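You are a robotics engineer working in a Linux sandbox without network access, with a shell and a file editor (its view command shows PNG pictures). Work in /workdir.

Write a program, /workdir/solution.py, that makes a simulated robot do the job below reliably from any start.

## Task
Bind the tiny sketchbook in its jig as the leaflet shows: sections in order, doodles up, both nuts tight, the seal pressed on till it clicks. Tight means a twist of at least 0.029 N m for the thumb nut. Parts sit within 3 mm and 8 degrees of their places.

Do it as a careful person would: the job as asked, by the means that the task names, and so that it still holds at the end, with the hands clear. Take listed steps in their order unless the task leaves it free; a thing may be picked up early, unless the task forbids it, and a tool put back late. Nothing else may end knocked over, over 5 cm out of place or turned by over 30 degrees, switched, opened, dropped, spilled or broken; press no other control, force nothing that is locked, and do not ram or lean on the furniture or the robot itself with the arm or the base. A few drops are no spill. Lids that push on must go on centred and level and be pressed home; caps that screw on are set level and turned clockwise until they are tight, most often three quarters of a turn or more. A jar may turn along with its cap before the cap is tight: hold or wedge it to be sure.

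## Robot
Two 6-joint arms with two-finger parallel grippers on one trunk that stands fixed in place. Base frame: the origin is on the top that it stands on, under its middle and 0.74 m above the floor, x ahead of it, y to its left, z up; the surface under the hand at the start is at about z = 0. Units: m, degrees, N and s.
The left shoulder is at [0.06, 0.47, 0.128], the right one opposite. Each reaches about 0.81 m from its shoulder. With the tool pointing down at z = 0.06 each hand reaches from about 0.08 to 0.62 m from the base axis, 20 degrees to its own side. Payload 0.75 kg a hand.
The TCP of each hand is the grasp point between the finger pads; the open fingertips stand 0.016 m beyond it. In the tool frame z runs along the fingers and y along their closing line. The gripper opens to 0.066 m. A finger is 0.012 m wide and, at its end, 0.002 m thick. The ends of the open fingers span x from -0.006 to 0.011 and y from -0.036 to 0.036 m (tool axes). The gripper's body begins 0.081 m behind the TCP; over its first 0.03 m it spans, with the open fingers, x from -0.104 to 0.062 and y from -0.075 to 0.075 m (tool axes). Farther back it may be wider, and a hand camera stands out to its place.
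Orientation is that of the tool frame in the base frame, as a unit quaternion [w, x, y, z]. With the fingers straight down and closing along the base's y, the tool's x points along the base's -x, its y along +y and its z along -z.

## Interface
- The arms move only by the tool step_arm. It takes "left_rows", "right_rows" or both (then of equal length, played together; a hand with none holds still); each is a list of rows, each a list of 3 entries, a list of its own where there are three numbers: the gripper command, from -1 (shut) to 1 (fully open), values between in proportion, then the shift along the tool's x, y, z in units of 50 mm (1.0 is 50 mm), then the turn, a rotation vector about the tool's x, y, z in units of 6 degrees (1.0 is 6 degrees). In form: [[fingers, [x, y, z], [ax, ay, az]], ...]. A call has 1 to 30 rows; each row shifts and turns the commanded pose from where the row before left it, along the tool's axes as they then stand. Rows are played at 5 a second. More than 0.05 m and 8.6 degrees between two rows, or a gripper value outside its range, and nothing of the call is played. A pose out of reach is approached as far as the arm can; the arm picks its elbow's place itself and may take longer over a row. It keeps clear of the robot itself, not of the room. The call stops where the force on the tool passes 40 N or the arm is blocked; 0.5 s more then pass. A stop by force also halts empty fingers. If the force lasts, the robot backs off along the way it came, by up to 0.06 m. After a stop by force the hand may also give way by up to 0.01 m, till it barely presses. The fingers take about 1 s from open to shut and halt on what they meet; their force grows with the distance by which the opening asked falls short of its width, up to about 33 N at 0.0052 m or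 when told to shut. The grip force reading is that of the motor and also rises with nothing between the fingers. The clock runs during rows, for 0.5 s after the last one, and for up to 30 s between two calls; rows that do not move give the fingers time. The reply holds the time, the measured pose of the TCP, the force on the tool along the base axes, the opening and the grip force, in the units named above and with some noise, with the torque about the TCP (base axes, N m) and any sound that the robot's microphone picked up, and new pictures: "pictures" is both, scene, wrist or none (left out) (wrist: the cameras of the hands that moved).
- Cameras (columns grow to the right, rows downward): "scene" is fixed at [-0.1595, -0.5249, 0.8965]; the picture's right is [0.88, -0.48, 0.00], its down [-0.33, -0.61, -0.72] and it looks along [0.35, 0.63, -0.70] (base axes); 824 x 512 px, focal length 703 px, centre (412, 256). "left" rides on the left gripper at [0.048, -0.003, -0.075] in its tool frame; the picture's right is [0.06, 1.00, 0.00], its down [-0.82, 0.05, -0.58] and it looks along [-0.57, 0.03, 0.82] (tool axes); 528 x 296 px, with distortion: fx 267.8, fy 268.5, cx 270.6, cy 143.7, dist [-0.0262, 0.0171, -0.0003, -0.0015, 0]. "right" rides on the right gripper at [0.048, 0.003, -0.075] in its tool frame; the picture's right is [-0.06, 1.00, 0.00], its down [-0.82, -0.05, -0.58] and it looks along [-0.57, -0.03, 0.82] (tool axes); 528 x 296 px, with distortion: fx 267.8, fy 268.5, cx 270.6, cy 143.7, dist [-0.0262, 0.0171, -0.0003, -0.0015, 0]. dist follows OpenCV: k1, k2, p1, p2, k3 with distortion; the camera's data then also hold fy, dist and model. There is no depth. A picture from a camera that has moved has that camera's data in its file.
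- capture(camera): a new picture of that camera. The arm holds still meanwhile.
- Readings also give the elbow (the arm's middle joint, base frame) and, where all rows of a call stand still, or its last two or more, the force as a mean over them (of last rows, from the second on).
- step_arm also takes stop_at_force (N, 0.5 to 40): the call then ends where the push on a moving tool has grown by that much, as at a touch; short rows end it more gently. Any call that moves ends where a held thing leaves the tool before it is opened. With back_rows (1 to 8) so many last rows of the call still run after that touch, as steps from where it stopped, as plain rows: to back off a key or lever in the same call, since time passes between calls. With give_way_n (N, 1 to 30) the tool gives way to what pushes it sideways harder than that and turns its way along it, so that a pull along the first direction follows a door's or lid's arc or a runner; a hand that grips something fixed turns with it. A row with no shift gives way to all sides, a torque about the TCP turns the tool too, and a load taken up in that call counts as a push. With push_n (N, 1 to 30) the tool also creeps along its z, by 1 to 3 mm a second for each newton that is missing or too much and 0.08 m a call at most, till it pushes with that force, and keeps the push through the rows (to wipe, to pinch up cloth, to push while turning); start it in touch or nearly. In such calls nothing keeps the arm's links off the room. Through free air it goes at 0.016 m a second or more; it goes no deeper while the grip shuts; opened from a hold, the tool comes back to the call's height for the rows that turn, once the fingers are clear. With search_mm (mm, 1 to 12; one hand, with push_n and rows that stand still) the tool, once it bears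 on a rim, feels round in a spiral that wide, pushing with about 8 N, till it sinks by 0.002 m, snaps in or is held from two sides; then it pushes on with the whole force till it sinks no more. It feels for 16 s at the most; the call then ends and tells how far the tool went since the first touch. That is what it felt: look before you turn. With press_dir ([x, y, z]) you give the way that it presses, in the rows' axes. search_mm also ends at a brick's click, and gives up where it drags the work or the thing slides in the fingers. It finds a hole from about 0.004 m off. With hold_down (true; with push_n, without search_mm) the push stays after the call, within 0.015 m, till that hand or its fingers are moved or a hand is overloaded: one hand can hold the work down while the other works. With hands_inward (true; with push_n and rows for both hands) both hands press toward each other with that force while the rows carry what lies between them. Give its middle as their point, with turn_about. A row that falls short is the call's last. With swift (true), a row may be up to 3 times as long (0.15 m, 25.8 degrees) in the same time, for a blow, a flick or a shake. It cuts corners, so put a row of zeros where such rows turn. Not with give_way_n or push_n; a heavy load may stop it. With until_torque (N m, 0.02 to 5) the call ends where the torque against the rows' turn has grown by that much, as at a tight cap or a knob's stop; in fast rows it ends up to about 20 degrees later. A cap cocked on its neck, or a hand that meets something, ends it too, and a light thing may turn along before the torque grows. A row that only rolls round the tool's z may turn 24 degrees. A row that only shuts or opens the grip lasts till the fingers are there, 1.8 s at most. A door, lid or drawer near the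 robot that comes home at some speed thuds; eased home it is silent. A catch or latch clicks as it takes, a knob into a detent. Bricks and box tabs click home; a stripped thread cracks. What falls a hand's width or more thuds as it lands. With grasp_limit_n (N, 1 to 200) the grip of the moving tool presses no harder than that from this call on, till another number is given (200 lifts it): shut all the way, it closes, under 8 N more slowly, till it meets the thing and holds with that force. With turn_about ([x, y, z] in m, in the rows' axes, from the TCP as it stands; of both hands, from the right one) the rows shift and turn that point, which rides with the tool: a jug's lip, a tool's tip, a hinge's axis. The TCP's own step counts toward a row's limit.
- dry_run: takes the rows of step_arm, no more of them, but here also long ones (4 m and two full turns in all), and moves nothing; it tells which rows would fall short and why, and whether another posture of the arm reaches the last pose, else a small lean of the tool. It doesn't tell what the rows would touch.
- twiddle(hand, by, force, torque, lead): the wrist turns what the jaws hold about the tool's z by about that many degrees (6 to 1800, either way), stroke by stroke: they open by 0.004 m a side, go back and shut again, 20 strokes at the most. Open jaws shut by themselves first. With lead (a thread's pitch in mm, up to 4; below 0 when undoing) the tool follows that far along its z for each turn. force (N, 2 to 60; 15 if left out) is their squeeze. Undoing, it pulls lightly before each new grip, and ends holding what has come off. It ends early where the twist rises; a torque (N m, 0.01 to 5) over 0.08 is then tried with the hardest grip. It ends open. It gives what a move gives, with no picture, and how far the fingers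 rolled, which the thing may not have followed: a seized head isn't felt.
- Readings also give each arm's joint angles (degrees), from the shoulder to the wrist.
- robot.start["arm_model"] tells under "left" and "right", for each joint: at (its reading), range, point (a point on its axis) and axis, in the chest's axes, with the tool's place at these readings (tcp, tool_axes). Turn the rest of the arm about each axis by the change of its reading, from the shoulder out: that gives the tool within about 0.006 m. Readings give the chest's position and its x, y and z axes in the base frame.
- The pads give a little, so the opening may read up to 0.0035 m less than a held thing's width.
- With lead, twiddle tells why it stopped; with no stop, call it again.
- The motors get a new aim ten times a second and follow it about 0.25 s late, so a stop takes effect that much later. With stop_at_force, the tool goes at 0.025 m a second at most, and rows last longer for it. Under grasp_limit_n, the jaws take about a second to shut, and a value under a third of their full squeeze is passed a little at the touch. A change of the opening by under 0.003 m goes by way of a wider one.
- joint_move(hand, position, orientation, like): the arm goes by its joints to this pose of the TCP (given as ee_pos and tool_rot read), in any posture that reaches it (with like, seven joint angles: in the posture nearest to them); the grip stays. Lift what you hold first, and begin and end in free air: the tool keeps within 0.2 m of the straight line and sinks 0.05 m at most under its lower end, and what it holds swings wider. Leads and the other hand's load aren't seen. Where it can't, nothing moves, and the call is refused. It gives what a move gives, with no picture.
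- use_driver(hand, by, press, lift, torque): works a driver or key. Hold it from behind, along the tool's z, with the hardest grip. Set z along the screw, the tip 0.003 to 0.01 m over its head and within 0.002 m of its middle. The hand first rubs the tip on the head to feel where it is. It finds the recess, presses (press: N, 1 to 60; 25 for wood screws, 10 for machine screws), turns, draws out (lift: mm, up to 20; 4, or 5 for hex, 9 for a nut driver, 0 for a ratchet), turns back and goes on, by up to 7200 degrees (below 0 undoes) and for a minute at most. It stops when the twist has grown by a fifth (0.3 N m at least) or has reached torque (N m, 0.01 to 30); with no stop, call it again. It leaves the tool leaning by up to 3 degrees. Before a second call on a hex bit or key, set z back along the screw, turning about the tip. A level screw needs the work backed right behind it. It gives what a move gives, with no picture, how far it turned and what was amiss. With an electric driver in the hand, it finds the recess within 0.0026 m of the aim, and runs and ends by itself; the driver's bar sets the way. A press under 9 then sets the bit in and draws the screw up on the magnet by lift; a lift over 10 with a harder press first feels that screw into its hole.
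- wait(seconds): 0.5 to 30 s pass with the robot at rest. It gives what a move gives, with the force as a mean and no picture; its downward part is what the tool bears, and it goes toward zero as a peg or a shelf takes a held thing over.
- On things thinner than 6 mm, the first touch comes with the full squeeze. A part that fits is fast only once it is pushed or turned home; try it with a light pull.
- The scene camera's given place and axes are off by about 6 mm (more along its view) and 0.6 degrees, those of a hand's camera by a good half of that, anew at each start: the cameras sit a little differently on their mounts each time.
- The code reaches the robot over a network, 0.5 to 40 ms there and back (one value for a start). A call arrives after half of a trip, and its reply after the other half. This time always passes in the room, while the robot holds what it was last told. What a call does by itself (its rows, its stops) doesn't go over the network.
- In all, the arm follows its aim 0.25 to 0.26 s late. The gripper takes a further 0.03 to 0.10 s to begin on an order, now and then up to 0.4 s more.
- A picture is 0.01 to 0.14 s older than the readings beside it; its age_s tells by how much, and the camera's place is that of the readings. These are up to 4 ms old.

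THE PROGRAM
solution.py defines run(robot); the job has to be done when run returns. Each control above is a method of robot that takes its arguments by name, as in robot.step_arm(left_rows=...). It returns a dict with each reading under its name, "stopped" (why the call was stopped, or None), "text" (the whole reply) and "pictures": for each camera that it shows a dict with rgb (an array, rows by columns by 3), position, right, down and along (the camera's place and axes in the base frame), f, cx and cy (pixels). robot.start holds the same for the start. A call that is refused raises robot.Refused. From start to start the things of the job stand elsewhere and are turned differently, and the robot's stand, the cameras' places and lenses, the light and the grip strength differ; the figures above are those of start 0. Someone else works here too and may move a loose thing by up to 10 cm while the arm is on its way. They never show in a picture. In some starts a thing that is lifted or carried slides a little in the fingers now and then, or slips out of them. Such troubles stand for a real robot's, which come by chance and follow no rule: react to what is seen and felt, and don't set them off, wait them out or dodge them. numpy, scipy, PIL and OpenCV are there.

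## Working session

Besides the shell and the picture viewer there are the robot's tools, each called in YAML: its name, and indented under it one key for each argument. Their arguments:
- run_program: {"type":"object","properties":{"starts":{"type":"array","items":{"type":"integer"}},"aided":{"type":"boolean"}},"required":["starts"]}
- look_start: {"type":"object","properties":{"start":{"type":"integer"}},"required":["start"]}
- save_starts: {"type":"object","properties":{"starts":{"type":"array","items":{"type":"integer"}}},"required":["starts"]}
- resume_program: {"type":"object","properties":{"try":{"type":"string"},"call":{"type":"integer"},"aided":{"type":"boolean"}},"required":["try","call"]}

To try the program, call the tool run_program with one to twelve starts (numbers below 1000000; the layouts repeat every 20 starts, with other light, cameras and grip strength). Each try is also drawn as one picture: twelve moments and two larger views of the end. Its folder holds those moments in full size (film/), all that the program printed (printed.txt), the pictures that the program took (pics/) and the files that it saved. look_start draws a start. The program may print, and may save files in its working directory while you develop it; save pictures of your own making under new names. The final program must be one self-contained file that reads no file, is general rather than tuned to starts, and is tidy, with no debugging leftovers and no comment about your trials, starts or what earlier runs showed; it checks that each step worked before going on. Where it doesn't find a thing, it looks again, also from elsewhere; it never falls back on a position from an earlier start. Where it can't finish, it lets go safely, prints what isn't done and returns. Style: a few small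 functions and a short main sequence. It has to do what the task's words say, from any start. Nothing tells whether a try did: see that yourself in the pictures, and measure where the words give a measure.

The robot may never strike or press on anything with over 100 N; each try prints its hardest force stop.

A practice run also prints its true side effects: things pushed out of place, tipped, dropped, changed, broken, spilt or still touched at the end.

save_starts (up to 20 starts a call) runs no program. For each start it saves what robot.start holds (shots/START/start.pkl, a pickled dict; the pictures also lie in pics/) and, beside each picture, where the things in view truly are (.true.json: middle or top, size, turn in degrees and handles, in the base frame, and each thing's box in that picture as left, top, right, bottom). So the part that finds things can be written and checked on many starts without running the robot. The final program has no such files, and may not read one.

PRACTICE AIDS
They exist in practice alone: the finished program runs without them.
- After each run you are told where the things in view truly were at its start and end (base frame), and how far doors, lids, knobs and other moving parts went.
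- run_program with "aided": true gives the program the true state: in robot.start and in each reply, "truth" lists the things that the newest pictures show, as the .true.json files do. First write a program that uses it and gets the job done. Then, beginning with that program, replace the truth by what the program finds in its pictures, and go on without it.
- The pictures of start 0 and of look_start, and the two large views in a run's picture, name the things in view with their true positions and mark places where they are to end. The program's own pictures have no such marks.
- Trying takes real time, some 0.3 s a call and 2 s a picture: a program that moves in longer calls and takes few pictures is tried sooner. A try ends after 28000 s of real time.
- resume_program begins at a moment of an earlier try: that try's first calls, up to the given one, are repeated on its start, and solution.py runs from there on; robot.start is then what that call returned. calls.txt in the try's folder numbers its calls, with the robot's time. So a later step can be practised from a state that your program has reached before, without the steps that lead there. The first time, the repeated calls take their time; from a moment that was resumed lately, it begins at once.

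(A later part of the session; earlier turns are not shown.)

```bash
cd /workdir/dev; cat src/h_job.py; cat dbg.py x2.py
```

```text
# ---------------------------------------------------------------- binding

TWIST = 0.06  # N m: twice what makes a nut tight, and half of what the fingers can give before they slip


def measure(bench, part):
    """Looks how the part sits in the left hand."""
    arm = bench.left
    view, T = arm.look(), arm.hand @ arm.held
    if part.round:
        T, score = best_fit(view, part, T @ np.array(part.variants), spread(3, 0.1, 0.1, 0.01) * [0.1, 1, 1, 1, 1, 1])
    else:
        T, score = best_fit(view, part, [T @ pose(turn=(x * DEG, 0, 0)) for x in (0, 8, 16, -8)], spread(3, 1.5, 4, 3))
    if score < (0.2 if part.round else 0.35):
        raise Trouble(f"the {part.name} has shifted in the fingers")
    arm.held = inverse(arm.hand) @ T


def enter(bench, part, goal, depth):
    """Lines the held part up just over a pose, then dips it with the shoulder, which moves it least aside."""
    arm = bench.left
    bench.travel(arm, shift(z=10 * MM) @ goal @ inverse(arm.held))
    measure(bench, part)
    angles = arm.backward(goal @ inverse(arm.held))
    up = np.eye(6)[1] / arm.forward(angles)[1][2, 1]
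    over = arm.forward(angles + 2.5 * MM * up)[0]
    arm.move(over, speed=0.2)
    arm.settle(over, apply(arm.held, (0, part.hole_y, 0)))
    arm.move(arm.forward(arm.angles + arm.offsets - (2.5 * MM + depth) * up)[0], speed=0.06, learn=False)


def inspect(bench):
    """Looks at the book from over the posts."""
    return bench.look_from(bench.left, bench.book @ shift(y=6 * MM, z=POST_TOP + 10 * MM))


def verify(bench, view, part, goal, allowed):
    """Makes sure that a part lies where it should. Gives its pose."""
    leans = [pose(turn=(x * DEG, y * DEG, 0)) for x, y in ((0, 0), (5, 0), (-5, 0), (0, 5), (0, -5))]
    T, score = best_fit(view, part, goal @ np.array(leans), spread(3, 1.5, 3, 3))
    if score < 0.4 or np.any(np.abs(vector(inverse(goal) @ T)) > allowed):
        bench.hint = T
        raise Trouble(f"the {part.name} does not lie in its place")
    return T


def follow_posts(bench, view, *nuts):
    """Takes note of where the posts stand. They hardly show against the strip, but that fits them closely."""
    if STRIP in bench.stack:
        for nut in [*bench.taken, *nuts]:
            view.hide(view.pixels(apply(nut, np.vstack([circle(0, 0, z, 7 * MM, 12)[:, :3] for z in (0, 12 * MM)]))))
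        strip = bench.book @ shift(0, POST_Y, bench.level - STRIP.height)
        starts = [strip @ shift(y=y * MM) for y in (0, -2, 2)]
        T, score = best_fit(view, STRIP, starts, spread(2, 0.1, 0.1, 2))
        if score > 0.4:
            bench.book = at_height(T @ shift(y=-POST_Y), JIG_BED)
    else:
        T, score = view.fit(BACK.marks(view.eye(bench.book)), bench.book, spread(2, 0.1, 0.1, 2), (3, 2, 1.5))
        if score > 0.7:
            bench.book = bench.book @ nudge(0.5 * vector(inverse(bench.book) @ T))


def lay_cover(bench, part):
    """Lays the back cover between the jig's guides."""
    bed = bench.jig @ shift(z=JIG_BED)
    enter(bench, part, bed @ shift(z=4 * MM), 4 * MM)
    bench.let_go(bench.left, 22 * MM)
    view = inspect(bench)
    T = verify(bench, view, part, bed, spread(2, 2.5, 3, 2.5))
    bench.book = best_fit(view, part, [at_height(T, JIG_BED)], spread(2, 0.1, 0.1, 2))[0]
    bench.stack.append(part)
    follow_posts(bench, view)


def thread(bench, part):
    """Puts a part over both posts and lays it on the stack."""
    arm, on = bench.left, bench.book @ shift(y=POST_Y - part.hole_y)
    if arm.held[0, 0] < 0:
        on = on @ upright((0, 0, 0), np.pi)
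    enter(bench, part, on @ shift(z=POST_TOP), 5 * MM)
    measure(bench, part)
    if apply(inverse(bench.book) @ arm.hand @ arm.held, (0, part.hole_y, 0))[2] > POST_TOP - 2 * MM:
        raise Trouble(f"the {part.name} missed the posts")
    arm.move(on @ shift(z=bench.level + max(0, arm.held[2, 3]) + 0.7 * MM) @ inverse(arm.held), speed=0.1, learn=False)
    bench.let_go(arm, POST_TOP - bench.level)
    view = inspect(bench)
    verify(bench, view, part, on @ shift(z=bench.level), spread(2.5, 3.5, 6, 5))
    bench.stack.append(part)
    follow_posts(bench, view)


def dip(bench, part, tip, depth):
    """Lowers a round part over the tip of a pin. Where it only bears on the tip, it is tried a little aside."""
    arm = bench.left
    arm.clicked = False
    for x, y in ((0, 0), (0, 0.9), (0, -0.9), (0.9, 0), (-0.9, 0)):
        enter(bench, part, tip @ shift(x * MM, y * MM), depth)
        if arm.clicked or (inverse(tip) @ arm.hand @ arm.held)[2, 3] < -1.5 * MM:
            return
    raise Trouble(f"the {part.name} does not go on")


def take_nut(arm, seat):
    """Opens, rolls back as far as the wrist goes and takes the nut anew, with the hand's axis on the post."""
    stand = lambda: upright(apply(seat, (0, 0, 3.2 * MM)), yaw_of(arm.hand))
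    arm.release(20 * MM)
    if not arm.synced or tilt_of(arm.hand) > 1.5 * DEG:
        arm.move(stand(), speed=0.2, learn=False)
    arm.roll(arm.roll_left() - 2 * ROLL, 23 * DEG, arm.slack(arm.angles))
    arm.settle(stand(), within=0.5 * MM)
    arm.fingers(0, grasp_limit_n=22)


def tighten(arm, seat):
    """Turns the nut in short steps till it twists back much harder than it did while it ran free."""
    free = []
    for _ in range(10):
        take_nut(arm, seat)
        hold = arm.leaning()
        while arm.roll_left() > 25 * DEG and arm.width > 9.7 * MM and apart(arm.hand, seat) < 2.8 * MM:
            if arm.roll(30 * DEG, 16 * DEG, hold):
                break
            hold = arm.aim
            if len(free) > 5 and all(arm.twist(count) > np.median(free[-12:]) + TWIST * share
                                     for count, share in ((1, 0.7), (3, 0.9), (6, 1))):
                return True
            free.append(arm.twist(1))
        if arm.width < 5 * MM:
            break
    return False


def screw(bench, part):
    """Starts a nut on a free post, turns it tight and makes sure that it has come down on the strip."""
    arm, post = bench.left, shift(-POST_X if bench.taken else POST_X, POST_Y, bench.level)
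    dip(bench, part, at_height(bench.book @ post, JIG_BED + POST_TOP), 4.5 * MM)
    arm.roll(min(arm.roll_left(), 180 * DEG), 15 * DEG, arm.leaning())
    for _ in range(3):
        tight = tighten(arm, bench.book @ post)
        bench.let_go(arm, 15 * MM)
        follow_posts(bench, inspect(bench), bench.book @ post)
        view, seat = arm.look(), bench.book @ post
        T, score = best_fit(view, part, [seat @ shift(z=z * MM) for z in (0, 2.5, 5)], spread(0.5, 4, 0.1, 0.01))
        if score < 0.2 or apart(T, seat) > 2 * MM:
            raise Trouble("the nut has come off its post")
        if tight and T[2, 3] < seat[2, 3] + 3 * MM:
            bench.taken.append(seat)
            return find_stud(bench, view)
    raise Lost("a nut does not get tight")


def find_stud(bench, view):
    """Takes note of where the tip of the front cover's stud is."""
    tip = bench.book @ shift(0, STUD_Y, bench.level - STRIP.height - FRONT.height + STUD_TOP)
    fits = [view.fit(circle(0, 0, 0, 1.3 * MM, 16), tip @ shift(x * MM, y * MM), spread(2, 0.01, 0.01, 0.01), (3, 2, 1.5),
                     view.tints[..., 2]) for x in (-1, 0, 1) for y in (-1.5, 0, 1.5)]
    bench.stud = max(fits + [(tip, 0.2)], key=lambda fit: fit[1])[0]


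def press(bench, part):
    """Sets the seal on the stud and presses it till it clicks."""
    arm = bench.left
    dip(bench, part, bench.stud, 3.5 * MM)
    arm.fingers(0, grasp_limit_n=25)
    for force in (3, 6, 12):
        arm.push(force)
        if arm.clicked:
            break
    else:
        raise Trouble("the seal does not click")
    bench.let_go(arm, 20 * MM)
    verify(bench, inspect(bench), part, bench.stud @ shift(z=FRONT.height - STUD_TOP), spread(2, 3, 10, 180))


def install(bench, part, put):
    """Fetches a part and puts it in, and tries again if that fails."""
    for attempt in range(8):
        try:
            if attempt:
                bench.recover()
            bench.fetch(part)
            return put(bench, part)
        except Trouble as trouble:
            print(f"{part.name}: {trouble}")
    raise Lost(f"the {part.name} could not be put in")

import pickle,time
np.set_printoptions(precision=3,suppress=True,linewidth=170)
LOG=[]; TXT=open('log.txt','w'); TAG=['']
def fmt(T):
    if T is None: return 'None'
    x=vector(T); return f'{np.round(x[:3]*1e3,1)} {np.round(x[3:]/DEG,1)}'
def say(*a): print(*a,file=TXT,flush=True)
def save(): pickle.dump(LOG,open('log.pkl','wb'))
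def _wrap(cls,name,after):
    f=getattr(cls,name) if cls else globals()[name]
    def g(*a,**k):
        r=f(*a,**k); after(r,*a,**k); return r
    setattr(cls,name,g) if cls else globals().__setitem__(name,g)
def _look(v,arm):
    import inspect
    st=inspect.stack(0); tag='/'.join(s.function for s in st[2:7] if s.function not in('g','<listcomp>','look_from'))
    part=next((s.frame.f_locals['part'].name for s in st[2:9] if isinstance(s.frame.f_locals.get('part'),Part)),'')
    v.n=len(LOG); say(f'#{v.n} look {arm.side} {tag} {part} t={arm.reply["time"]:.0f}')
    LOG.append(dict(tag=tag,part=part,side=arm.side,pic=arm.reply['pictures'][arm.side],camera=v.camera,free=np.packbits(v.free>0),white=arm.table,hand=arm.hand,angles=arm.angles,width=arm.width,truth=arm.reply.get('truth'),time=arm.reply['time'],fits=[]))
_wrap(Arm,'look',_look)
CALLS=[0]
_read=Arm.read
def _r(arm,reply):
    _read(arm,reply)
    if reply is not arm.robot.start:
        CALLS[0]+=1
        if reply['stopped'] or any('out of reach' in k for k in reply): say('  STOP',arm.side,reply['stopped'],fmt(arm.hand),[(k,reply[k]) for k in reply if 'out of' in k])
        if 'heard' in reply: say('  SOUND',reply['heard'])
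Arm.read=_r
_init=Trouble.__init__
Trouble.__init__=lambda s,*a:(say('TROUBLE',*a),_init(s,*a))[1]
_wrap(Arm,'move',lambda r,arm,*g,**k: say(f'  c{CALLS[0]} move {arm.side[0]} to {fmt(g[-1])} err {fmt(inverse(g[-1])@arm.hand)} F {np.array(arm.reply[arm.side+"_wrist_force"])} w {arm.width*1e3:.1f}'))
_wrap(Arm,'settle',lambda r,arm,g,*a,**k: say(f'  c{CALLS[0]} settle err {fmt(inverse(g)@arm.hand)}'))
_wrap(None,'follow_posts',lambda r,b,*a: say('  book',fmt(b.book)))
_wrap(None,'find_stud',lambda r,b,*a: say('  stud',fmt(inverse(b.book)@b.stud)))
_wrap(None,'enter',lambda r,b,part,goal,d: say('  DIP',part.name,fmt(inverse(goal)@b.left.hand@b.left.held),'held',fmt(b.left.held)))
_wrap(Arm,'fingers',lambda r,arm,o,**k: say(f'  c{CALLS[0]} fingers {o*1e3:.0f} -> {arm.width*1e3:.1f} grip {arm.reply[arm.side+"_grip_force"]} z {arm.hand[2,3]*1e3:.1f}'))
def _note(v,part,T,sc,kind):
    if hasattr(v,'n'):
        LOG[v.n]['fits'].append((part.name,T,sc))
        if 'scan' not in LOG[v.n]['tag']: say(f'  {kind} {part.name} {fmt(T)} score {sc:.2f}')
_wrap(None,'spot',lambda r,part,v,*a: r and _note(v,part,*r[0],'spot'))
def _bf(r,v,part,*a):
    import inspect
    if inspect.stack(0)[2].function!='spot': _note(v,part,*r,'fit')
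_wrap(None,'best_fit',_bf)
_wrap(Bench,'pick',lambda r,b,arm,*a: say('  held',fmt(arm.held)))
_wrap(None,'measure',lambda r,b,*a,**k: say('  in hand',fmt(b.left.held)))
_wrap(Bench,'sight',lambda r,b,arm,part,*a: part.round and say('  sighted',fmt(r)))
def run(robot):
    try: go(robot)
    except Exception as e:
        import traceback; say(traceback.format_exc()); print('END',repr(e))
    finally: save()
def dump(name,b,**kw):
    A=lambda x:{a:v for a,v in x.__dict__.items() if a not in('robot','reply','play')}
    pickle.dump(dict(left=A(b.left),right=A(b.right),bench={k:v for k,v in b.__dict__.items() if k not in('left','right','areas','stack')},stack=len(b.stack),calls=CALLS[0],time=max(b.left.reply['time'],b.right.reply['time']),**kw),open(name+'.pkl','wb')); say('STATE',name,max(b.left.reply['time'],b.right.reply['time']))
def restore(robot,S):
    b=Bench.__new__(Bench); b.left,b.right=Arm.__new__(Arm),Arm.__new__(Arm)
    for a,k in((b.left,'left'),(b.right,'right')): a.clicked=False; a.__dict__.update(S[k]); a.robot=robot; a.read(robot.start)
    b.__dict__.update({k:v for k,v in S['bench'].items() if k!='level'}); b.stack=([BACK]+PAGES+[FRONT,STRIP])[:S.get('stack',10)]; b.areas=[]; return b
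SET=[]
_settle=Arm.settle
def _s(self,goal,point=(0,0,0),*a,**k):
    p=self.play; rec=[]
    def play(c,**kw):
        b=self.angles; r=p(c,**kw); rec.append(np.r_[c[1]-self.slack(b),c[0]-self.slack(b),self.angles-b,self.sag.ravel()]/DEG); return r
    self.play=play
    try: return _settle(self,goal,point,*a,**k)
    finally: del self.play; SET.append(np.array(rec)); pickle.dump(SET,open('settle.pkl','wb'))
Arm.settle=_s

def tell(r,arm=None):
    t=[l for l in r['text'].split('\n') if not l.startswith(('right_','chest','left_elbow','left_joint','left_tool','left_ee'))]
    say('   REPLY',' | '.join(t), fmt(arm.hand) if arm else '')
def truth(L,name='nut'):
    return [(np.round(np.array(t['centre'])*1e3).astype(int).tolist(),int(t['yaw']),t['tilt'],t['foot_top_z'][0]) for t in L.reply.get('truth',[]) if name in t['name'] and (t['centre'][2]>0.035 or name=='jig')]
def _roll(r,L,angle,*a,**k):
    if angle<0: return
    if abs(angle-30*DEG)>1e-6: say('  R',round(angle/DEG),fmt(L.hand))
    else: say(f"  r {L.roll_left()/DEG:.0f} Mz {L.reply['left_wrist_torque'][2]} lag {(L.angles-L.aim)[5]/DEG:.2f} w {L.width*1e3:.1f} {fmt(L.hand)}",'STOPPED'*bool(r))
_wrap(Arm,'roll',_roll)
_wrap(Arm,'twist',lambda r,L,n: n>1 and say(f'  twist{n} {r:.3f} lag {(L.angles-L.aim)[5]/DEG:.2f}'))
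_wrap(None,'tighten',lambda r,L,seat: say('  TIGHT',r,fmt(seat)))
_wrap(None,'take_nut',lambda r,L,seat: say('  took',fmt(inverse(seat)@L.hand)))
_wrap(Arm,'push',lambda r,L,f,**k: say('  PUSH',f,L.clicked,fmt(L.hand)))
def go(robot):
    b=Bench(robot); L=b.left; b.calibrate(); say('jig',fmt(b.jig),L.offsets/DEG,b.right.offsets/DEG)
    install(b,BACK,lay_cover); dump('cover',b)
    for part in PAGES+[FRONT,STRIP]: install(b,part,thread); dump(part.name.split()[0],b)
    install(b,NUT,screw); dump('nut1',b)
    install(b,NUT,screw); dump('nut2',b)
    install(b,SEAL,press); dump('seal',b); print('ALL DONE')
```

```bash
cd /workdir/dev; cat src/a_geom.py src/b_shapes.py src/c_view.py src/d_arm.py
```

```text
"""Binds the tiny sketchbook in its jig.

The left arm assembles; the right arm passes it what lies beyond its reach. Poses are 4 x 4 matrices in the base
frame. The frame of a part sits in the middle of its underside, with z up and y toward the spine. The frame of a hand
sits between the fingertips, with z up the fingers, x along their closing line and y toward the camera.
"""
import cv2
import numpy as np
from scipy.optimize import least_squares
from scipy.spatial.transform import Rotation

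MM, DEG = 1e-3, np.pi / 180


class Trouble(Exception):
    """A step did not work, but may be tried again."""


class Lost(Exception):
    """The job cannot be finished."""


# ---------------------------------------------------------------- poses

def pose(place=(0, 0, 0), turn=(0, 0, 0)):
    T = np.eye(4)
    T[:3, :3], T[:3, 3] = cv2.Rodrigues(np.array(turn, float))[0], place
    return T


def shift(x=0, y=0, z=0):
    return pose((x, y, z))


def upright(place, yaw=0):
    return pose(place, (0, 0, yaw))


def inverse(T):
    return np.linalg.inv(T)


def apply(T, points):
    return np.asarray(points) @ T[:3, :3].T + T[:3, 3]


def vector(T):
    """The place and the rotation vector of a pose."""
    return np.r_[T[:3, 3], Rotation.from_matrix(T[:3, :3]).as_rotvec()]


def nudge(x):
    return pose(x[:3], x[3:])


def yaw_of(T):
    return np.arctan2(T[1, 0] - T[0, 1], T[0, 0] + T[1, 1])


def tilt_of(T):
    return np.arccos(np.clip(T[2, 2], -1, 1))


def levelled(T):
    return upright(T[:3, 3], yaw_of(T))


def apart(A, B):
    """The distance between two poses along the table."""
    return np.linalg.norm(A[:2, 3] - B[:2, 3])


def wrap(angle):
    return (angle + np.pi) % (2 * np.pi) - np.pi


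# ---------------------------------------------------------------- shapes
# Edges are rows of a point and a direction; seen from outside, the thing lies to the left of that direction.

def line(a, b, count):
    a, b = np.array(a, float), np.array(b, float)
    along = (np.arange(count)[:, None] + 0.5) / count
    return np.c_[a + (b - a) * along, np.tile((b - a) / np.linalg.norm(b - a), (count, 1))]


def circle(x, y, z, radius, count, hole=False):
    angle = 2 * np.pi * np.arange(count) / count
    c, s, sign = np.cos(angle), np.sin(angle), -1 if hole else 1
    return np.c_[x + radius * c, y + radius * s, z + 0 * c, -sign * s, sign * c, 0 * c]


def rectangle(width, depth, z, pitch, y=0, corner=1 * MM):
    w, d = width / 2, depth / 2
    sides = [((corner - w, -d), (w - corner, -d)), ((w, corner - d), (w, d - corner)),
             ((w - corner, d), (corner - w, d)), ((-w, d - corner), (-w, corner - d))]
    return np.vstack([line((a[0], a[1] + y, z), (b[0], b[1] + y, z), max(2, int(np.hypot(*np.subtract(b, a)) / pitch)))
                      for a, b in sides])


def finger_edges(width):
    """The outlines of both fingers in the hand's frame: inner edge, tip, outer edge."""
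    edges = []
    for side in (1, -1):
        corners = [[side * (width / 2 + 2.76 * MM), -11 * MM, 30 * MM], [side * width / 2, -0.9 * MM, 0],
                   [side * width / 2, 9.1 * MM, 0], [side * (width / 2 + 2 * MM), 9.1 * MM, 0],
                   [side * (width / 2 + 14.8 * MM), 15.3 * MM, 30 * MM]]
        for i, count in ((0, 14), (1, 8), (3, 14)):
            edges.append(line(corners[i], corners[i + 1], count) * [1, 1, 1, -side, -side, -side])
    return np.vstack(edges)


JIG_TOP, JIG_BED = 22 * MM, 36 * MM
BAR_Y = 42.4 * MM
JIG_EDGES = np.vstack([rectangle(50.7 * MM, 6.2 * MM, JIG_TOP + 0.6 * MM, 2 * MM, BAR_Y),
                       rectangle(110 * MM, 140.2 * MM, JIG_TOP, 5 * MM, corner=5 * MM),
                       rectangle(44.9 * MM, 39.1 * MM, JIG_BED - 1.5 * MM, 2.5 * MM, corner=3 * MM)])


# ---------------------------------------------------------------- pictures

def spread(side, height, tilt, yaw):
    """How far a pose may be off, in mm and degrees."""
    return np.array([side * MM, side * MM, height * MM, tilt * DEG, tilt * DEG, yaw * DEG])


def chroma(rgb):
    """Red over green, blue over green, and brightness, all as logarithms."""
    r, g, b = np.moveaxis(np.log(np.maximum(rgb, 0) + 3), -1, 0)
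    return np.stack([r - g, b - g, (r + g + b) / 3], -1)


class View:
    """A picture of a hand's camera, and where that camera was."""

    def __init__(self, picture, camera, table=0):
        self.rgb, self.camera = picture["rgb"].astype(np.float32), camera
        self.focal = np.array([picture["f"], picture.get("fy", picture["f"])])
        self.centre = np.array([picture["cx"], picture["cy"]]) - 0.5
        self.distortion = np.array(picture.get("dist", np.zeros(5)))
        self.tints = (chroma(cv2.GaussianBlur(self.rgb, (0, 0), 0.7)) - table).astype(np.float32)
        self.free = np.ones(self.rgb.shape[:2], np.float32)

    def pixels(self, points):
        P = apply(inverse(self.camera), points)
        x, y = np.moveaxis(np.clip(P[..., :2] / np.maximum(P[..., 2:], 1e-3), -2, 2), -1, 0)
        k1, k2, p1, p2, k3 = self.distortion
        r = x * x + y * y
        gain = 1 + r * (k1 + r * (k2 + r * k3))
        bent = [x * gain + 2 * p1 * x * y + p2 * (r + 2 * x * x), y * gain + p1 * (r + 2 * y * y) + 2 * p2 * x * y]
        return np.stack(bent, -1) * self.focal + self.centre

    def on_plane(self, pixels, height):
        """Where the rays of these pixels meet a level plane."""
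        flat = ((np.asarray(pixels, float) - self.centre) / self.focal).reshape(-1, 1, 2)
        flat = cv2.undistortPoints(flat, np.eye(3), self.distortion).reshape(-1, 2)
        rays, eye = np.c_[flat, np.ones(len(flat))] @ self.camera[:3, :3].T, self.camera[:3, 3]
        return eye + rays * (height - eye[2]) / np.minimum(rays[:, 2:], -0.05)

    def eye(self, T):
        """The camera's place in the frame of a pose."""
        return apply(inverse(T), self.camera[:3, 3])

    def scale(self, T):
        """Pixels per millimetre at a pose."""
        return self.focal[0] * MM / np.linalg.norm(self.eye(T))

    @staticmethod
    def sample(image, pixels):
        return cv2.remap(image, pixels.astype(np.float32), None, cv2.INTER_CUBIC)

    def hide(self, pixels):
        """Marks the convex hull of these pixels as not to be looked at."""
        hidden = np.zeros(self.free.shape, np.uint8)
        cv2.fillConvexPoly(hidden, cv2.convexHull(pixels.round().astype(np.int32)), 1)
        self.free[cv2.dilate(hidden, np.ones((7, 7))) > 0] = 0

    def seen(self, pixels):
        inside = np.all((pixels > 3) & (pixels < np.array(self.free.shape[::-1]) - 4), axis=-1)
        return inside & (self.sample(self.free, pixels[None])[0] > 0.5)

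    def tints_at(self, T, points):
        return self.sample(self.tints, self.pixels(apply(T, points))[None])[0]

    def search(self, T, edges, reach, mask=None):
        """Looks across each edge for the nearest strong step: of colour, or out of the mask if one is given."""
        points = apply(T, edges[:, :3])
        at = self.pixels(points)
        along = self.pixels(points + 0.1 * MM * edges[:, 3:] @ T[:3, :3].T) - at
        along /= np.linalg.norm(along, axis=1, keepdims=True) + 1e-9
        out = along[:, ::-1] * [-1, 1]
        offsets = np.arange(-reach - 1, reach + 1.1, 0.5)
        grid = at[:, None] + offsets[:, None] * out[:, None]
        profile = sum(self.sample(self.rgb if mask is None else mask, grid + k * along[:, None]) for k in (-1, 0, 1))
        step = (profile[:, :-2] - profile[:, 2:]) / 3
        step = np.linalg.norm(step, axis=2) if mask is None else 50 * step
        best = np.argmax((step * np.exp(-0.5 * (offsets[1:-1] / reach) ** 2))[:, 1:-1], axis=1) + 1
        a, b, c = (step[np.arange(len(best)), best + k] for k in (-1, 0, 1))
        offset = offsets[best + 1] + 0.5 * np.clip(0.5 * (a - c) / np.minimum(a - 2 * b + c, -1e-6), -1, 1)
        least = 2 if mask is not None else 2 + 0.012 * np.linalg.norm(profile.mean(1), axis=1) / 3
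        return at + offset[:, None] * out, out, (b > least) & (b >= np.maximum(a, c)) & self.seen(at)

    def fit(self, edges, T, doubt, reaches, mask=None, prior=None):
        """Moves a pose till its edges lie on those in the picture. Gives it and a score from 0 to 1."""
        prior = T if prior is None else prior
        for reach in reaches:
            found, out, ok = self.search(T, edges, reach, mask)
            for _ in range(4):
                inside = inverse(self.camera) @ T
                P = apply(inside, edges[:, :3])
                miss = np.sum((self.pixels(apply(T, edges[:, :3])) - found) * out, axis=1)
                slope = np.c_[out, -np.sum(out * P[:, :2], axis=1) / P[:, 2]] * self.focal[0] / P[:, 2:] @ inside[:3, :3]
                J = np.c_[slope, np.cross(edges[:, :3], slope)]
                weight = ok / (1 + (4 * miss / reach) ** 2) / (0.5 * reach) ** 2
                pull = J.T @ (weight * miss) + vector(inverse(prior) @ T) / doubt ** 2
                T = T @ nudge(-np.linalg.solve(J.T * weight @ J + np.diag(doubt ** -2), pull))
        hits, seen = (np.array([part.mean() for part in np.array_split(flags, 8)])
                      for flags in (ok & (np.abs(miss) < 0.8), self.seen(found)))
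        return T, np.exp(np.mean(np.log((hits + 0.05 + 0.1 * (1 - seen)) / (seen + 0.05 + 0.3 * (1 - seen)))))


# ---------------------------------------------------------------- arms

JOINTS = [0, 1, 3, 4, 5, 6]
TOOL_TO_HAND = np.array([[0, 1, 0, 0], [1, 0, 0, 0], [0, 0, -1, 16 * MM], [0, 0, 0, 1]])
OPEN, ROLL = 66 * MM, 165 * DEG
FRICTION = np.array([0.16, 0.66, 0.48, 0.16, 0.28, 0.24]) * DEG  # how far each joint trails its command


class Arm:
    def __init__(self, robot, side):
        self.robot, self.side = robot, side
        model, chest = robot.start["arm_model"][side], np.array(robot.start["chest position"])
        self.zero, self.limits = np.radians(model["at"])[JOINTS], np.radians(model["range"])[JOINTS]
        self.pivots, self.axes = np.array(model["point"])[JOINTS] + chest, np.array(model["axis"])[JOINTS]
        self.axes /= np.linalg.norm(self.axes, axis=1, keepdims=True)
        self.home = pose(model["tcp"] + chest, Rotation.from_matrix(np.transpose(model["tool_axes"])).as_rotvec())
        self.offsets = np.zeros(6)                           # true joint angles less those read
        self.sag = np.array([[0, -0.75, -0.4, 0, 0, -0.1], [0, -0.37, 0, 0, 0, 0]]) * DEG  # and its growth with reach
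        self.nudges = np.tile(1.4 * FRICTION, (2, 1))        # the pulses that just start a joint, down and up
        self.table = np.zeros(3)                             # the chroma of the table in this arm's camera
        self.opening, self.held, self.span, self.clicked = OPEN, None, 0, False
        self.read(robot.start)
        picture = robot.start["pictures"][side]
        axes = Rotation.from_matrix(np.transpose([picture["right"], picture["down"], picture["along"]]))
        self.mount = inverse(self.hand) @ pose(picture["position"], axes.as_rotvec())
        self.mount_by_fingers(picture)
        self.resync()

    def forward(self, angles):
        """The hand's pose at these joint angles, and its Jacobian."""
        T, axes, pivots = np.eye(4), [], []
        for axis, pivot, angle in zip(self.axes, self.pivots, angles - self.zero):
            axes.append(T[:3, :3] @ axis)
            pivots.append(apply(T, pivot))
            T = T @ pose(pivot, axis * angle) @ pose(-pivot)
        T = T @ self.home @ TOOL_TO_HAND
        return T, np.c_[np.cross(axes, T[:3, 3] - pivots), axes].T

    def backward(self, goal, angles=None):
        """The joint angles for a pose of the hand, or None where it has none."""
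        if angles is None:
            bearing = np.arctan2(*(goal[:3, 3] - self.pivots[0])[1::-1])
            sign = np.sign(self.axes[0, 2])
            angles = np.array([sign * bearing, 0.2, 1.8, 0, 1.1, sign * wrap(bearing - yaw_of(goal) + np.pi / 2)])
        for _ in range(40):
            T, J = self.forward(angles)
            miss = np.r_[goal[:3, 3] - T[:3, 3], vector(goal @ inverse(T))[3:]]
            if np.abs(miss).max() < 1e-6:
                return np.r_[angles[:5], wrap(angles[5])]
            step = np.linalg.lstsq(J, miss, rcond=None)[0]
            angles = angles + step * min(1, 0.3 / np.abs(step).max())
        return None

    def reaches(self, *goals):
        margin = np.array([5, 5, 18, 60, 5, 5]) * DEG
        angles = [self.backward(goal) for goal in goals]
        return all(q is not None and np.all((q > self.limits[:, 0] + margin) & (q < self.limits[:, 1] - margin))
                   for q in angles)

    def read(self, reply):
        w, x, y, z = reply[self.side + "_tool_rot"]
        tool = pose(reply[self.side + "_ee_pos"], Rotation.from_quat([x, y, z, w]).as_rotvec())
        self.angles = self.backward(tool @ TOOL_TO_HAND, np.radians(reply[self.side + "_joint angles"])[JOINTS])
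        self.width, self.reply = reply[self.side + "_grip_width"], reply
        self.clicked |= any(sound in str(reply.get("heard")) for sound in ("snap", "click"))

    @property
    def hand(self):
        return self.forward(self.angles + self.offsets)[0]

    def load(self, angles):
        return np.array([1, (np.linalg.norm((self.forward(angles)[0][:3, 3] - self.pivots[0])[:2]) - 0.35) / 0.1])

    def slack(self, angles):
        """The command that just holds the joints at these angles."""
        return angles + self.load(angles) @ self.sag

    def leaning(self):
        """The command that holds the arm where it is and lets it follow what it holds downward."""
        down = -np.sign(self.forward(self.angles)[1][2, 1]) * np.eye(6)[1]
        return self.slack(self.angles) + FRICTION * down

    def resync(self):
        """Gives the arm an absolute command where it stands, since rows only tell how the command changes."""
        aim = self.slack(self.angles)
        tool = self.forward(aim)[0] @ inverse(TOOL_TO_HAND)
        self.read(self.robot.joint_move(hand=self.side, position=tool[:3, 3].tolist(),
                                        orientation=np.roll(Rotation.from_matrix(tool[:3, :3]).as_quat(), 1).tolist(),
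                                        like=self.reply[self.side + "_joint angles"]))
        self.aim, self.synced = aim, True

    def row(self, step):
        return [2 * self.opening / OPEN - 1, (step[:3] / 0.05).tolist(), (step[3:] / (6 * DEG)).tolist()]

    def rows(self, commands):
        tools = [self.forward(q)[0] @ inverse(TOOL_TO_HAND) for q in [self.aim, *commands]]
        return [self.row(vector(inverse(a) @ b)) for a, b in zip(tools, tools[1:])]

    def clears_base(self, goal):
        """Whether the gripper's body keeps clear of the arm's own base, with a little to spare."""
        way = (self.pivots[0] - apply(goal, (0, 0, 0.1)))[:2]
        if np.linalg.norm(way) > 0.21:
            return True
        end = self.backward(shift(*(12 * MM * way / np.linalg.norm(way))) @ goal) - self.offsets
        rows = self.rows(np.linspace(self.aim, end, 13)[1:])
        return "fall short" not in self.robot.dry_run(**{self.side + "_rows": rows})["text"]

    def send(self, rows, aim, **options):
        """Plays rows that end at this command. Tells why they were cut short, which leaves the command unknown."""
        self.read(self.robot.step_arm(**{self.side + "_rows": rows}, **options))
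        stopped = self.reply["stopped"] or next((key for key in self.reply if "out of reach" in key), "")
        self.aim, self.synced = (self.angles, False) if stopped else (aim, self.synced)
        return stopped

    def play(self, commands, **options):
        for first in range(0, len(commands), 30):
            some = commands[first:first + 30]
            stopped = self.send(self.rows(some), some[-1], **options)
            if stopped:
                raise Trouble(f"the {self.side} arm was {stopped}")

    def roll_left(self):
        """How far the hand can still roll clockwise."""
        return self.angles[5] + ROLL

    def roll(self, angle, pace, hold, **options):
        """Takes up a command, then rolls the hand clockwise by the last joint alone."""
        count = int(abs(angle) / pace) + 1
        aim = self.backward(self.forward(hold)[0] @ upright((0, 0, 0), -angle), hold - np.eye(6)[5] * angle)
        return self.send(self.rows([hold]) + [self.row(np.eye(6)[5] * angle / count)] * count, aim, **options)

    def twist(self, count):
        """The torque against a clockwise roll, as the mean of so many readings."""
        readings = [self.reply[self.side + "_wrist_torque"][2]]
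        while len(readings) < count:
            self.play([self.aim])
            readings.append(self.reply[self.side + "_wrist_torque"][2])
        return np.mean(readings)

    def push(self, force, **options):
        """Presses along the fingers."""
        self.send([self.row(np.zeros(6))] * 8, self.aim, push_n=force, **options)
        self.aim, self.synced = self.angles, False

    def move(self, *goals, speed=1.0, learn=True, **options):
        """Goes through these poses, each joint led by its friction, and leaves the joints slack at the last one."""
        commands, start = [], self.angles
        for goal in goals:
            if not self.reaches(goal):
                raise Trouble(f"the {self.side} arm does not reach {goal[:3, 3].round(3)}")
            end = self.backward(goal) - self.offsets
            travel = end - start
            length = max(np.abs(travel).max() / (5 * DEG), *(
                np.linalg.norm(part) / most for q in (start, end)
                for part, most in zip(np.split(self.forward(q)[1] @ travel, 2), (35 * MM, 6.5 * DEG))))
            count = int(length / speed) + 2
            pace = np.minimum(1, np.minimum(np.arange(count), np.arange(count)[::-1]) / 2 + 0.5)
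            lead = FRICTION * np.tanh(travel / (0.1 * DEG))
            commands += [self.slack(start + travel * done) + lead for done in np.cumsum(pace) / pace.sum()]
            start = end
        self.play(commands + [commands[-1], self.slack(end)], **options)
        if not self.synced and self.hand[2, 3] > 25 * MM:
            self.resync()
        elif learn:
            self.sag += np.outer(self.load(end) * (0.2, 0.06), (end - self.angles) * (np.abs(travel) > 1 * DEG))

    def settle(self, goal, point=(0, 0, 0), within=0.4 * MM):
        """Taps the joints with short pulses till a point of the hand is where the goal puts it."""
        tapped, wrist = [0, 1, 2, 5], self.aim[3:5]
        for _ in range(16):
            hand, J = self.forward(self.angles + self.offsets)
            miss, twist = apply(goal, point) - apply(hand, point), wrap(yaw_of(goal) - yaw_of(hand))
            if np.hypot(*miss[:2]) < within and abs(miss[2]) < 2 * within and abs(twist) < within / (30 * MM):
                return
            J = np.vstack([J[:3] + np.cross(J[3:].T, hand[:3, :3] @ point).T, 20 * MM * J[5]])[:, tapped]
            step = np.zeros(6)
            step[tapped] = np.linalg.solve(J, np.r_[miss, 20 * MM * twist])
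            step[tapped] *= np.abs(step[tapped]) * np.linalg.norm(J, axis=0) > 0.45 * within
            way, before, hold = np.sign(step), self.angles, self.slack(self.angles + step)
            which, hold[3:5] = ((way > 0).astype(int), np.arange(6)), wrist
            self.play([hold + way * self.nudges[which], hold])
            short = np.abs(step) - (self.angles - before) * way
            change = np.where(short > 0.8 * np.abs(step), 0.15, np.clip(0.6 * short / FRICTION, -0.3, 0.15))
            self.nudges[which] += np.abs(way) * change * FRICTION
            self.nudges = np.clip(self.nudges, 0.7 * FRICTION, 3 * FRICTION)

    def fingers(self, opening, **options):
        self.opening = opening
        self.play([self.aim], **options)

    def release(self, opening):
        """Stops bearing on things, then opens the fingers."""
        self.play([self.slack(self.angles)])
        self.held = None
        self.fingers(opening)

    def mount_by_fingers(self, picture):
        """Corrects the camera's place on the hand from where the fingers show."""
        view = View(picture, self.mount)
        dark = -np.log(view.rgb.mean(axis=2) + 25)
        hand, _ = view.fit(finger_edges(self.width), np.eye(4), spread(20, 20, 0.4, 0.4), (25, 16, 10, 6, 3, 2), dark)
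        self.mount = inverse(hand) @ self.mount

    def look(self):
        self.play([self.aim], pictures="wrist")
        hand = self.hand
        view = View(self.reply["pictures"][self.side], hand @ self.mount, self.table)
        for finger in np.split(finger_edges(self.width), 2):
            outline = view.pixels(apply(hand, finger[:, :3]))
            ends, roots = outline[[0, -1]], outline[[13, -14]]
            view.hide(np.vstack([outline, ends + 8 * (ends - roots)]))
        return view
```

```bash
cd /workdir/dev; cat src/e_calib.py src/f_parts.py
```

```text
# ---------------------------------------------------------------- calibration on the jig

def gaze(arm, eye, target):
    """The pose of the hand that puts its camera at eye, with target just beyond the fingertips in the picture."""
    way = np.subtract(target, eye)
    pitch = np.arctan2(np.hypot(*way[:2]), -way[2]) - 28 * DEG
    return upright(eye, np.arctan2(way[1], way[0]) + np.pi / 2) @ pose(turn=(-pitch, 0, 0)) @ pose(-arm.mount[:3, 3])


def blobs(view, mask, height):
    """The patches of a mask as rectangles on a level plane: middle, yaw of the long side, length, width."""
    for contour in cv2.findContours(mask.astype(np.uint8), cv2.RETR_EXTERNAL, cv2.CHAIN_APPROX_NONE)[0]:
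        if len(contour) >= 12:
            middle, size, angle = cv2.minAreaRect((view.on_plane(contour[:, 0], height)[:, :2] / MM).astype(np.float32))
            yield np.array(middle) * MM, (angle + 90 * (size[1] > size[0])) * DEG, max(size) * MM, min(size) * MM


def sight_jig(view, expected=None):
    """The jig's pose, looked for about the expected one or else from its red bar, or None."""
    if expected is None:
        r, g, b = np.moveaxis(cv2.GaussianBlur(view.rgb, (0, 0), 0.6) + 4, 2, 0)
        bars = blobs(view, (r > 1.7 * g) & (b > 0.58 * g) & (r > 1.7 * b), JIG_TOP)
        guesses = [upright((*middle, 0), yaw + way) @ shift(y=-BAR_Y) for middle, yaw, length, width in bars
                   for way in (0, np.pi) if 35 * MM < length < 70 * MM and width < 12 * MM]
    else:
        guesses = [expected @ shift(x * MM, y * MM) for x in range(-27, 28, 9) for y in range(-27, 28, 9)]
    fits = [view.fit(JIG_EDGES, T, spread(10, 10, 3, 4), (8, 6, 4, 3, 2, 1.5)) for T in guesses]
    return max(fits + [(None, 0.6)], key=lambda fit: fit[1])[0]


def calibrate(arms, sightings, jig):
    """Fits the joints' offsets and the cameras' mounts to sightings of the jig. Gives the jig's pose."""
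    doubt = np.r_[np.tile(np.r_[[1.5 * DEG] * 6, spread(0.3, 0.3, 0.3, 0.3)], 2), 0.1, 0.1, 0.1]
    placed = lambda x: upright((jig[0, 3] + x[24], jig[1, 3] + x[25], 0), yaw_of(jig) + x[26])

    def misses(x):
        errors, own = [x / doubt], dict(zip(arms, x[:24].reshape(2, 2, 6)))
        for arm, angles, seen in sightings:
            T = inverse(placed(x)) @ arm.forward(angles + own[arm][0])[0] @ nudge(own[arm][1]) @ arm.mount @ seen
            errors.append(vector(T) / spread(0.4, 0.5, 0.2, 0.15) * (0.18 / np.linalg.norm(seen[:3, 3])) ** 2)
        return np.concatenate(errors)

    x = least_squares(misses, np.zeros(27), x_scale=doubt, max_nfev=4).x
    x = least_squares(misses, x, x_scale=doubt, loss="soft_l1", f_scale=2, max_nfev=8).x
    for arm, (offsets, mount) in zip(arms, x[:24].reshape(2, 2, 6)):
        arm.offsets, arm.mount = offsets, nudge(mount) @ arm.mount
    return placed(x)


# ---------------------------------------------------------------- the parts and how they are found

POST_X, POST_Y, POST_TOP = 16 * MM, 17 * MM, 26 * MM
STUD_Y, STUD_TOP = -8 * MM, 6 * MM
STENCIL = np.dstack([*np.meshgrid(*[np.arange(-38, 39) * MM] * 2), np.zeros((77, 77))])


def patch(xs, ys, z):
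    return np.array([[x * MM, y * MM, z] for x in xs for y in ys])


class Grip:
    """A way to hold a part: the width between the fingers, and the hand's pose in the part's frame."""

    def __init__(self, span, yaw, place, back=0, lean=0, final=True):
        self.span, self.final, self.opening = span, final, min(OPEN, span + 14 * MM)
        self.pose = upright(np.array(place) * MM, yaw * DEG) @ pose(turn=(lean * DEG, 0, 0)) @ shift(y=-back * MM)


class Part:
    """Something to be bound in. Colours are chroma over that of the table."""
    turns, doubt, variants = [0], spread(10, 6, 0.1, 0.01), [np.eye(4)]
    least_seen, least_like = 0.975, 0.1

    def __init__(self, name, size, holes=(), hole_y=0):
        self.name, self.hole_y = name, hole_y * MM
        self.width, self.depth, self.height = np.array(size) * MM
        self.holes, self.round = [x * MM for x in holes], size[0] == size[1]

    def grips(self):
        """In the middle of the pads to pass it on, and on the hand's axis to put it in."""
        return [Grip(self.width, yaw, (0, 0, 2), back, final=final)
                for back, final in ((4, False), (self.back, True)) for yaw in range(0, 360, 30)]

    def outline(self, eye):
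        return rectangle(self.width, self.depth, self.height, 3 * MM, corner=3 * MM)

    def marks(self, eye):
        return np.vstack([circle(x, self.hole_y, self.height, 2.35 * MM, 16, hole=True) for x in self.holes])

    def edges(self, eye):
        return np.vstack([self.outline(eye), self.marks(eye)])

    def tone(self, tints):
        return tints[..., 2]

    def stencil(self, x, y):
        """Where the tone is high, and where it is low."""
        reach = np.min([np.hypot(x - hole, y) for hole in self.holes], 0)
        return (reach > 2.8 * MM) & (reach < 4.6 * MM), reach < 1.8 * MM

    def likeness(self, plan, seen, yaw):
        """How well the part, turned by yaw, matches each spot of a plan view of the tone."""
        x, y, _ = np.moveaxis(apply(upright((0, 0, 0), -yaw), STENCIL), -1, 0)
        high, low = (region / region.sum() for region in self.stencil(x, y))
        return cv2.filter2D(plan, -1, high - low) * (cv2.filter2D(seen, -1, high + low) > 2 * self.least_seen)

    def could_be(self, view, T):
        ring = np.vstack([circle(x, 0, self.height, 3.7 * MM, 8)[:, :3] for x in self.holes])
        return np.mean(view.tints_at(T, ring) @ [0, 1, -0.5] < -0.15) > 0.45

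    def looks_right(self, view, T):
        return self.could_be(view, T)

    def refine(self, view, T, doubt, prior):
        """Fits the part to the picture. Gives its pose and a score."""
        T, _ = view.fit(self.edges(view.eye(T)), T, doubt, [view.scale(T) + 1], prior=prior)
        return view.fit(self.edges(view.eye(T)), T, doubt, (2, 1.5), prior=prior)

    def rating(self, view, T, score):
        return score * (1 if self.looks_right(view, T) else 0.5)


class Strip(Part):
    turns, doubt = np.arange(0, 180, 6) * DEG, spread(10, 6, 1, 15)

    def grips(self):
        return ([Grip(self.width, yaw, (0, 0, z), 3) for z in (-1.5, 0.3) for yaw in (0, 180)]
                + [Grip(self.depth, yaw, (x, 0, 0.3), 4, final=False) for x in (0, -12, 12) for yaw in (90, -90)])


class Nut(Part):
    back, variants = 0, [shift(y=y * MM) for y in (0, -2, 2)]

    def outline(self, eye):
        return circle(0, 0, self.height, 5.75 * MM, 24)

    def marks(self, eye):
        return circle(0, 0, self.height, 1.85 * MM, 16, hole=True)


class Seal(Part):
    back = 2

    def outline(self, eye):
        rim = circle(0, 0, 6.5 * MM, 6 * MM, 48)
        return rim[rim[:, :2] @ eye[:2] < 1 * MM * np.linalg.norm(eye[:2])]

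    def marks(self, eye):
        return circle(0, 0, 7.3 * MM, 4.4 * MM, 20)

    def refine(self, view, T, doubt, prior):
        """The groove in its top looks much like its rim; against a coloured ground, the rim is where the grey ends."""
        grey = -3 * np.abs(view.tints[..., 1] - 0.06) * np.exp(view.tints[..., 2])
        rim, score = view.fit(self.outline(view.eye(T)), T, doubt, np.array([3, 1.5, 0.4]) * view.scale(T) + 1, grey)
        return (rim, score) if score > 0.3 else super().refine(view, T, doubt, prior)

    def likeness(self, plan, seen, yaw):
        """Chrome takes on the look of what is around it, but its edges run in circles."""
        slope = np.dot(np.dstack(np.gradient(plan)), [1j, 1])
        way, ring = slope ** 2 / (np.abs(slope) ** 2 + 3e-4), STENCIL[..., 0] + 1j * STENCIL[..., 1]
        ring = np.exp(2j * np.angle(ring)) * (np.abs(np.abs(ring) - 5 * MM) < 2 * MM)
        match = sum(cv2.filter2D(part(way).copy(), -1, part(ring) / np.abs(ring).sum()) for part in (np.real, np.imag))
        return match * cv2.erode(seen, np.ones((17, 17)))

    def could_be(self, view, T):
        dome = view.tints_at(T, circle(0, 0, 7.5 * MM, 2 * MM, 12)[:, :3]).mean(0)
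        return np.hypot(*(dome[:2] - (0, 0.06))) < 0.17

    def rating(self, view, T, score):
        """How far the brightness changes along the radius rather than across it, on all sides."""
        radii = np.arange(3, 7.1, 0.5)
        rings = np.array([circle(0, 0, 7 * MM, r * MM, 32)[:, :3] for r in radii])
        light = view.sample(view.tints[..., 2], view.pixels(apply(T, rings)))
        along = np.gradient(light, radii, axis=0)
        across = (np.roll(light, 1, 1) - np.roll(light, -1, 1)) / (radii[:, None] * np.pi / 8)
        along, across = (np.mean(slope.reshape(-1, 8, 4) ** 2, (0, 2)) for slope in (along, across))
        return np.exp(np.mean(np.log(np.clip((along - across) / (along + across + 1e-4), 0.05, 1)))) * self.could_be(view, T)


class Page(Part):
    turns, doubt = np.arange(0, 180, 12) * DEG, spread(10, 8, 0.3, 15)
    variants = [upright((0, 0, 0), k * np.pi / 2) for k in range(4)]
    least_seen, least_like = 0.75, 0.25

    def __init__(self, name, colour, painted=None):
        super().__init__(name, (45, 41.2, 1.6), (-16, 16), 16)
        self.colour, self.painted = np.array(colour), painted

    def grips(self):
        return [Grip(self.depth if yaw % 180 else self.width, yaw, (0, 0, z), back, lean, yaw == lean == 0 and back == 2)
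                for z in (-2, 0.3) for lean in (0, 15, -15, 30, -30) for back in (2, 15, -7) for yaw in (0, 180, 90, -90)]

    def tone(self, tints):
        return np.exp(-0.5 * np.sum((tints[..., :2] - self.colour) ** 2, -1) / (0.05 + 0.25 * np.hypot(*self.colour)) ** 2)

    def stencil(self, x, y):
        out = np.maximum(np.abs(x) - self.width / 2, np.abs(y) - self.depth / 2)
        return (out < -0.5 * MM) & (out > -4 * MM), (out > MM) & (out < 4 * MM)

    def refine(self, view, T, doubt, prior):
        """A plate is first fitted to where its colour ends."""
        reaches, tone = np.array([4, 2]) * view.scale(T) + 1, self.tone(view.tints).astype(np.float32)
        return super().refine(view, view.fit(self.outline(view.eye(T)), T, doubt, reaches, tone)[0], doubt, prior)

    def could_be(self, view, T):
        margin = rectangle(self.width - 4 * MM, self.depth - 4 * MM, self.height, 4 * MM)[:, :3]
        return self.tone(view.tints_at(T, margin)).mean() > 0.35

    def looks_right(self, view, T):
        """Its colour and its holes must show. White and grey have one hue, but the white section is painted blue."""
        margin = np.median(view.tints_at(T, patch(range(-10, 11, 2), (15, 17), self.height)), 0)
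        face = view.tints_at(T, patch(range(-14, 15, 2), range(-16, 9, 2), self.height)).mean(0)
        holes = view.tints_at(T, patch((-17, -16, -15, 15, 16, 17), (15.3, 16.7), self.height))
        return (self.tone(margin) > 0.35 and np.linalg.norm(holes - margin, axis=1).mean() > 0.3
                and self.painted in (None, face[0] < margin[0] - 0.04))


class FrontCover(Page):
    def __init__(self, name):
        Part.__init__(self, name, (49.8, 43.8, 2), (-16, 16), 17)

    def walled(self, edges, eye):
        """The cover is dark all over: where a wall faces the eye, what shows is the foot of that wall."""
        facing = np.sum(edges[:, [4, 3]] * [1, -1] * (eye[:2] - edges[:, :2]), 1) > 0
        return edges - np.outer(facing, [0, 0, self.height, 0, 0, 0])

    def outline(self, eye):
        return self.walled(super().outline(eye), eye)

    def marks(self, eye):
        return self.walled(super().marks(eye), eye)

    def tone(self, tints):
        red, blue = tints[..., 0], tints[..., 1]
        return np.clip(np.min([4 * (red + blue) - 1, 6 * (blue - red), 12 * red], 0), 0, 1)

    def looks_right(self, view, T):
        return self.tone(view.tints_at(T, patch((-9, 0, 9), (-8,), STUD_TOP - MM))) @ [1, -2, 1] > 1


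class BackCover(FrontCover):
    def grips(self):
        """Across both posts if that can be done, else by one."""
        both = [Grip(36 * MM, yaw, (0, 17, 12), 3, lean, final=lean == 0) for lean in (0, 15, -15, 30, -30) for yaw in (0, 180)]
        return both + [Grip(4 * MM, yaw, (x, 17, 15), 3, lean, final=False)
                       for lean in (20, -20, 35, -35) for yaw in range(0, 360, 30) for x in (-16, 16)]

    def marks(self, eye):
        """The flanks and tips of the posts."""
        corners = [(2 * MM, 0, 17 * MM), (2 * MM, 0, 23 * MM), (1 * MM, 0, POST_TOP)]
        flank = np.vstack([line(*corners[:2], 4), line(*corners[1:], 2)])
        post = np.vstack([flank, flank * [-1, 1, 1, 1, -1, -1], circle(0, 0, POST_TOP, 1 * MM, 12)[2:5]])
        frames = [upright((x, POST_Y, 0), np.arctan2(eye[1] - POST_Y, eye[0] - x) + np.pi / 2) for x in self.holes]
        return np.vstack([np.c_[apply(T, post[:, :3]), post[:, 3:] @ T[:3, :3].T] for T in frames])

    def looks_right(self, view, T):
        return np.all(view.tints_at(T, patch((-16, 16), (17,), 21 * MM))[:, 1] < -0.1)


PAGES = [Page("white section", (-0.02, 0.12), painted=True), Page("pink section", (0.48, 0.26)),
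         Page("blue section", (-0.40, 0.47)), Page("yellow section", (0.11, -0.89)),
         Page("green section", (-0.45, -0.28)), Page("orange section", (0.50, -0.53)),
         Page("grey section", (-0.02, 0.13), painted=False)]
BACK, FRONT = BackCover("back cover"), FrontCover("front cover")
STRIP, NUT, SEAL = Strip("spine strip", (45.8, 9.4, 3), (-16, 16)), Nut("thumb nut", (12, 12, 9), [0]), Seal("seal", (12, 12, 8))


def guesses(part, view, middle, radius):
    """Level poses, within a radius of a point, at which the picture is most like the part."""
    x, y = np.meshgrid(*[np.arange(-radius - 35 * MM, radius + 35 * MM, MM)] * 2)
    pixels = view.pixels(middle + np.dstack([x, y, np.full_like(x, part.height)]))
    seen = (view.sample(view.free, pixels) > 0.9).astype(np.float32)
    plan = view.sample(part.tone(view.tints).astype(np.float32), pixels) * seen
    scores = [part.likeness(plan, seen, yaw) for yaw in part.turns]
    best, turn = np.max(scores, 0) * (np.hypot(x, y) < radius), np.argmax(scores, 0)
    peaks = np.flatnonzero((best == cv2.dilate(best, np.ones((9, 9)))) & (best > part.least_like))
    poses = [upright(middle + [x.flat[i], y.flat[i], 0], part.turns[turn.flat[i]])
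             for i in peaks[np.argsort(-best.flat[peaks])][:60]]
    return [T for T in poses if part.could_be(view, T)]


def best_fit(view, part, starts, doubt):
    fits = [part.refine(view, start, doubt, start) for start in starts]
    return max([(T, part.rating(view, T, score)) for T, score in fits], key=lambda fit: fit[1])


def spot(part, view, middle, radius):
    """The fits of a part within a radius of a point, the best first. A plate may lie aslant on other things."""
    fits = []
    for guess in guesses(part, view, middle, radius)[:2 if isinstance(part, Page) else 8]:
        starts = guess @ np.array(part.variants)
        T, score = best_fit(view, part, starts, part.doubt)
        if isinstance(part, Page) and score < 0.85:
            leans = [pose(turn=(x * DEG, y * DEG, 0)) for x in (-18, 0, 18) for y in (-18, 0, 18)]
            slant, better = best_fit(view, part, [start @ lean for start in starts for lean in leans], spread(10, 8, 8, 15))
            if better > score + 0.08 and tilt_of(slant) > 6 * DEG:
                T, score = slant, better
        fits.append((T, score))
    return sorted(fits, key=lambda fit: -fit[1])
```

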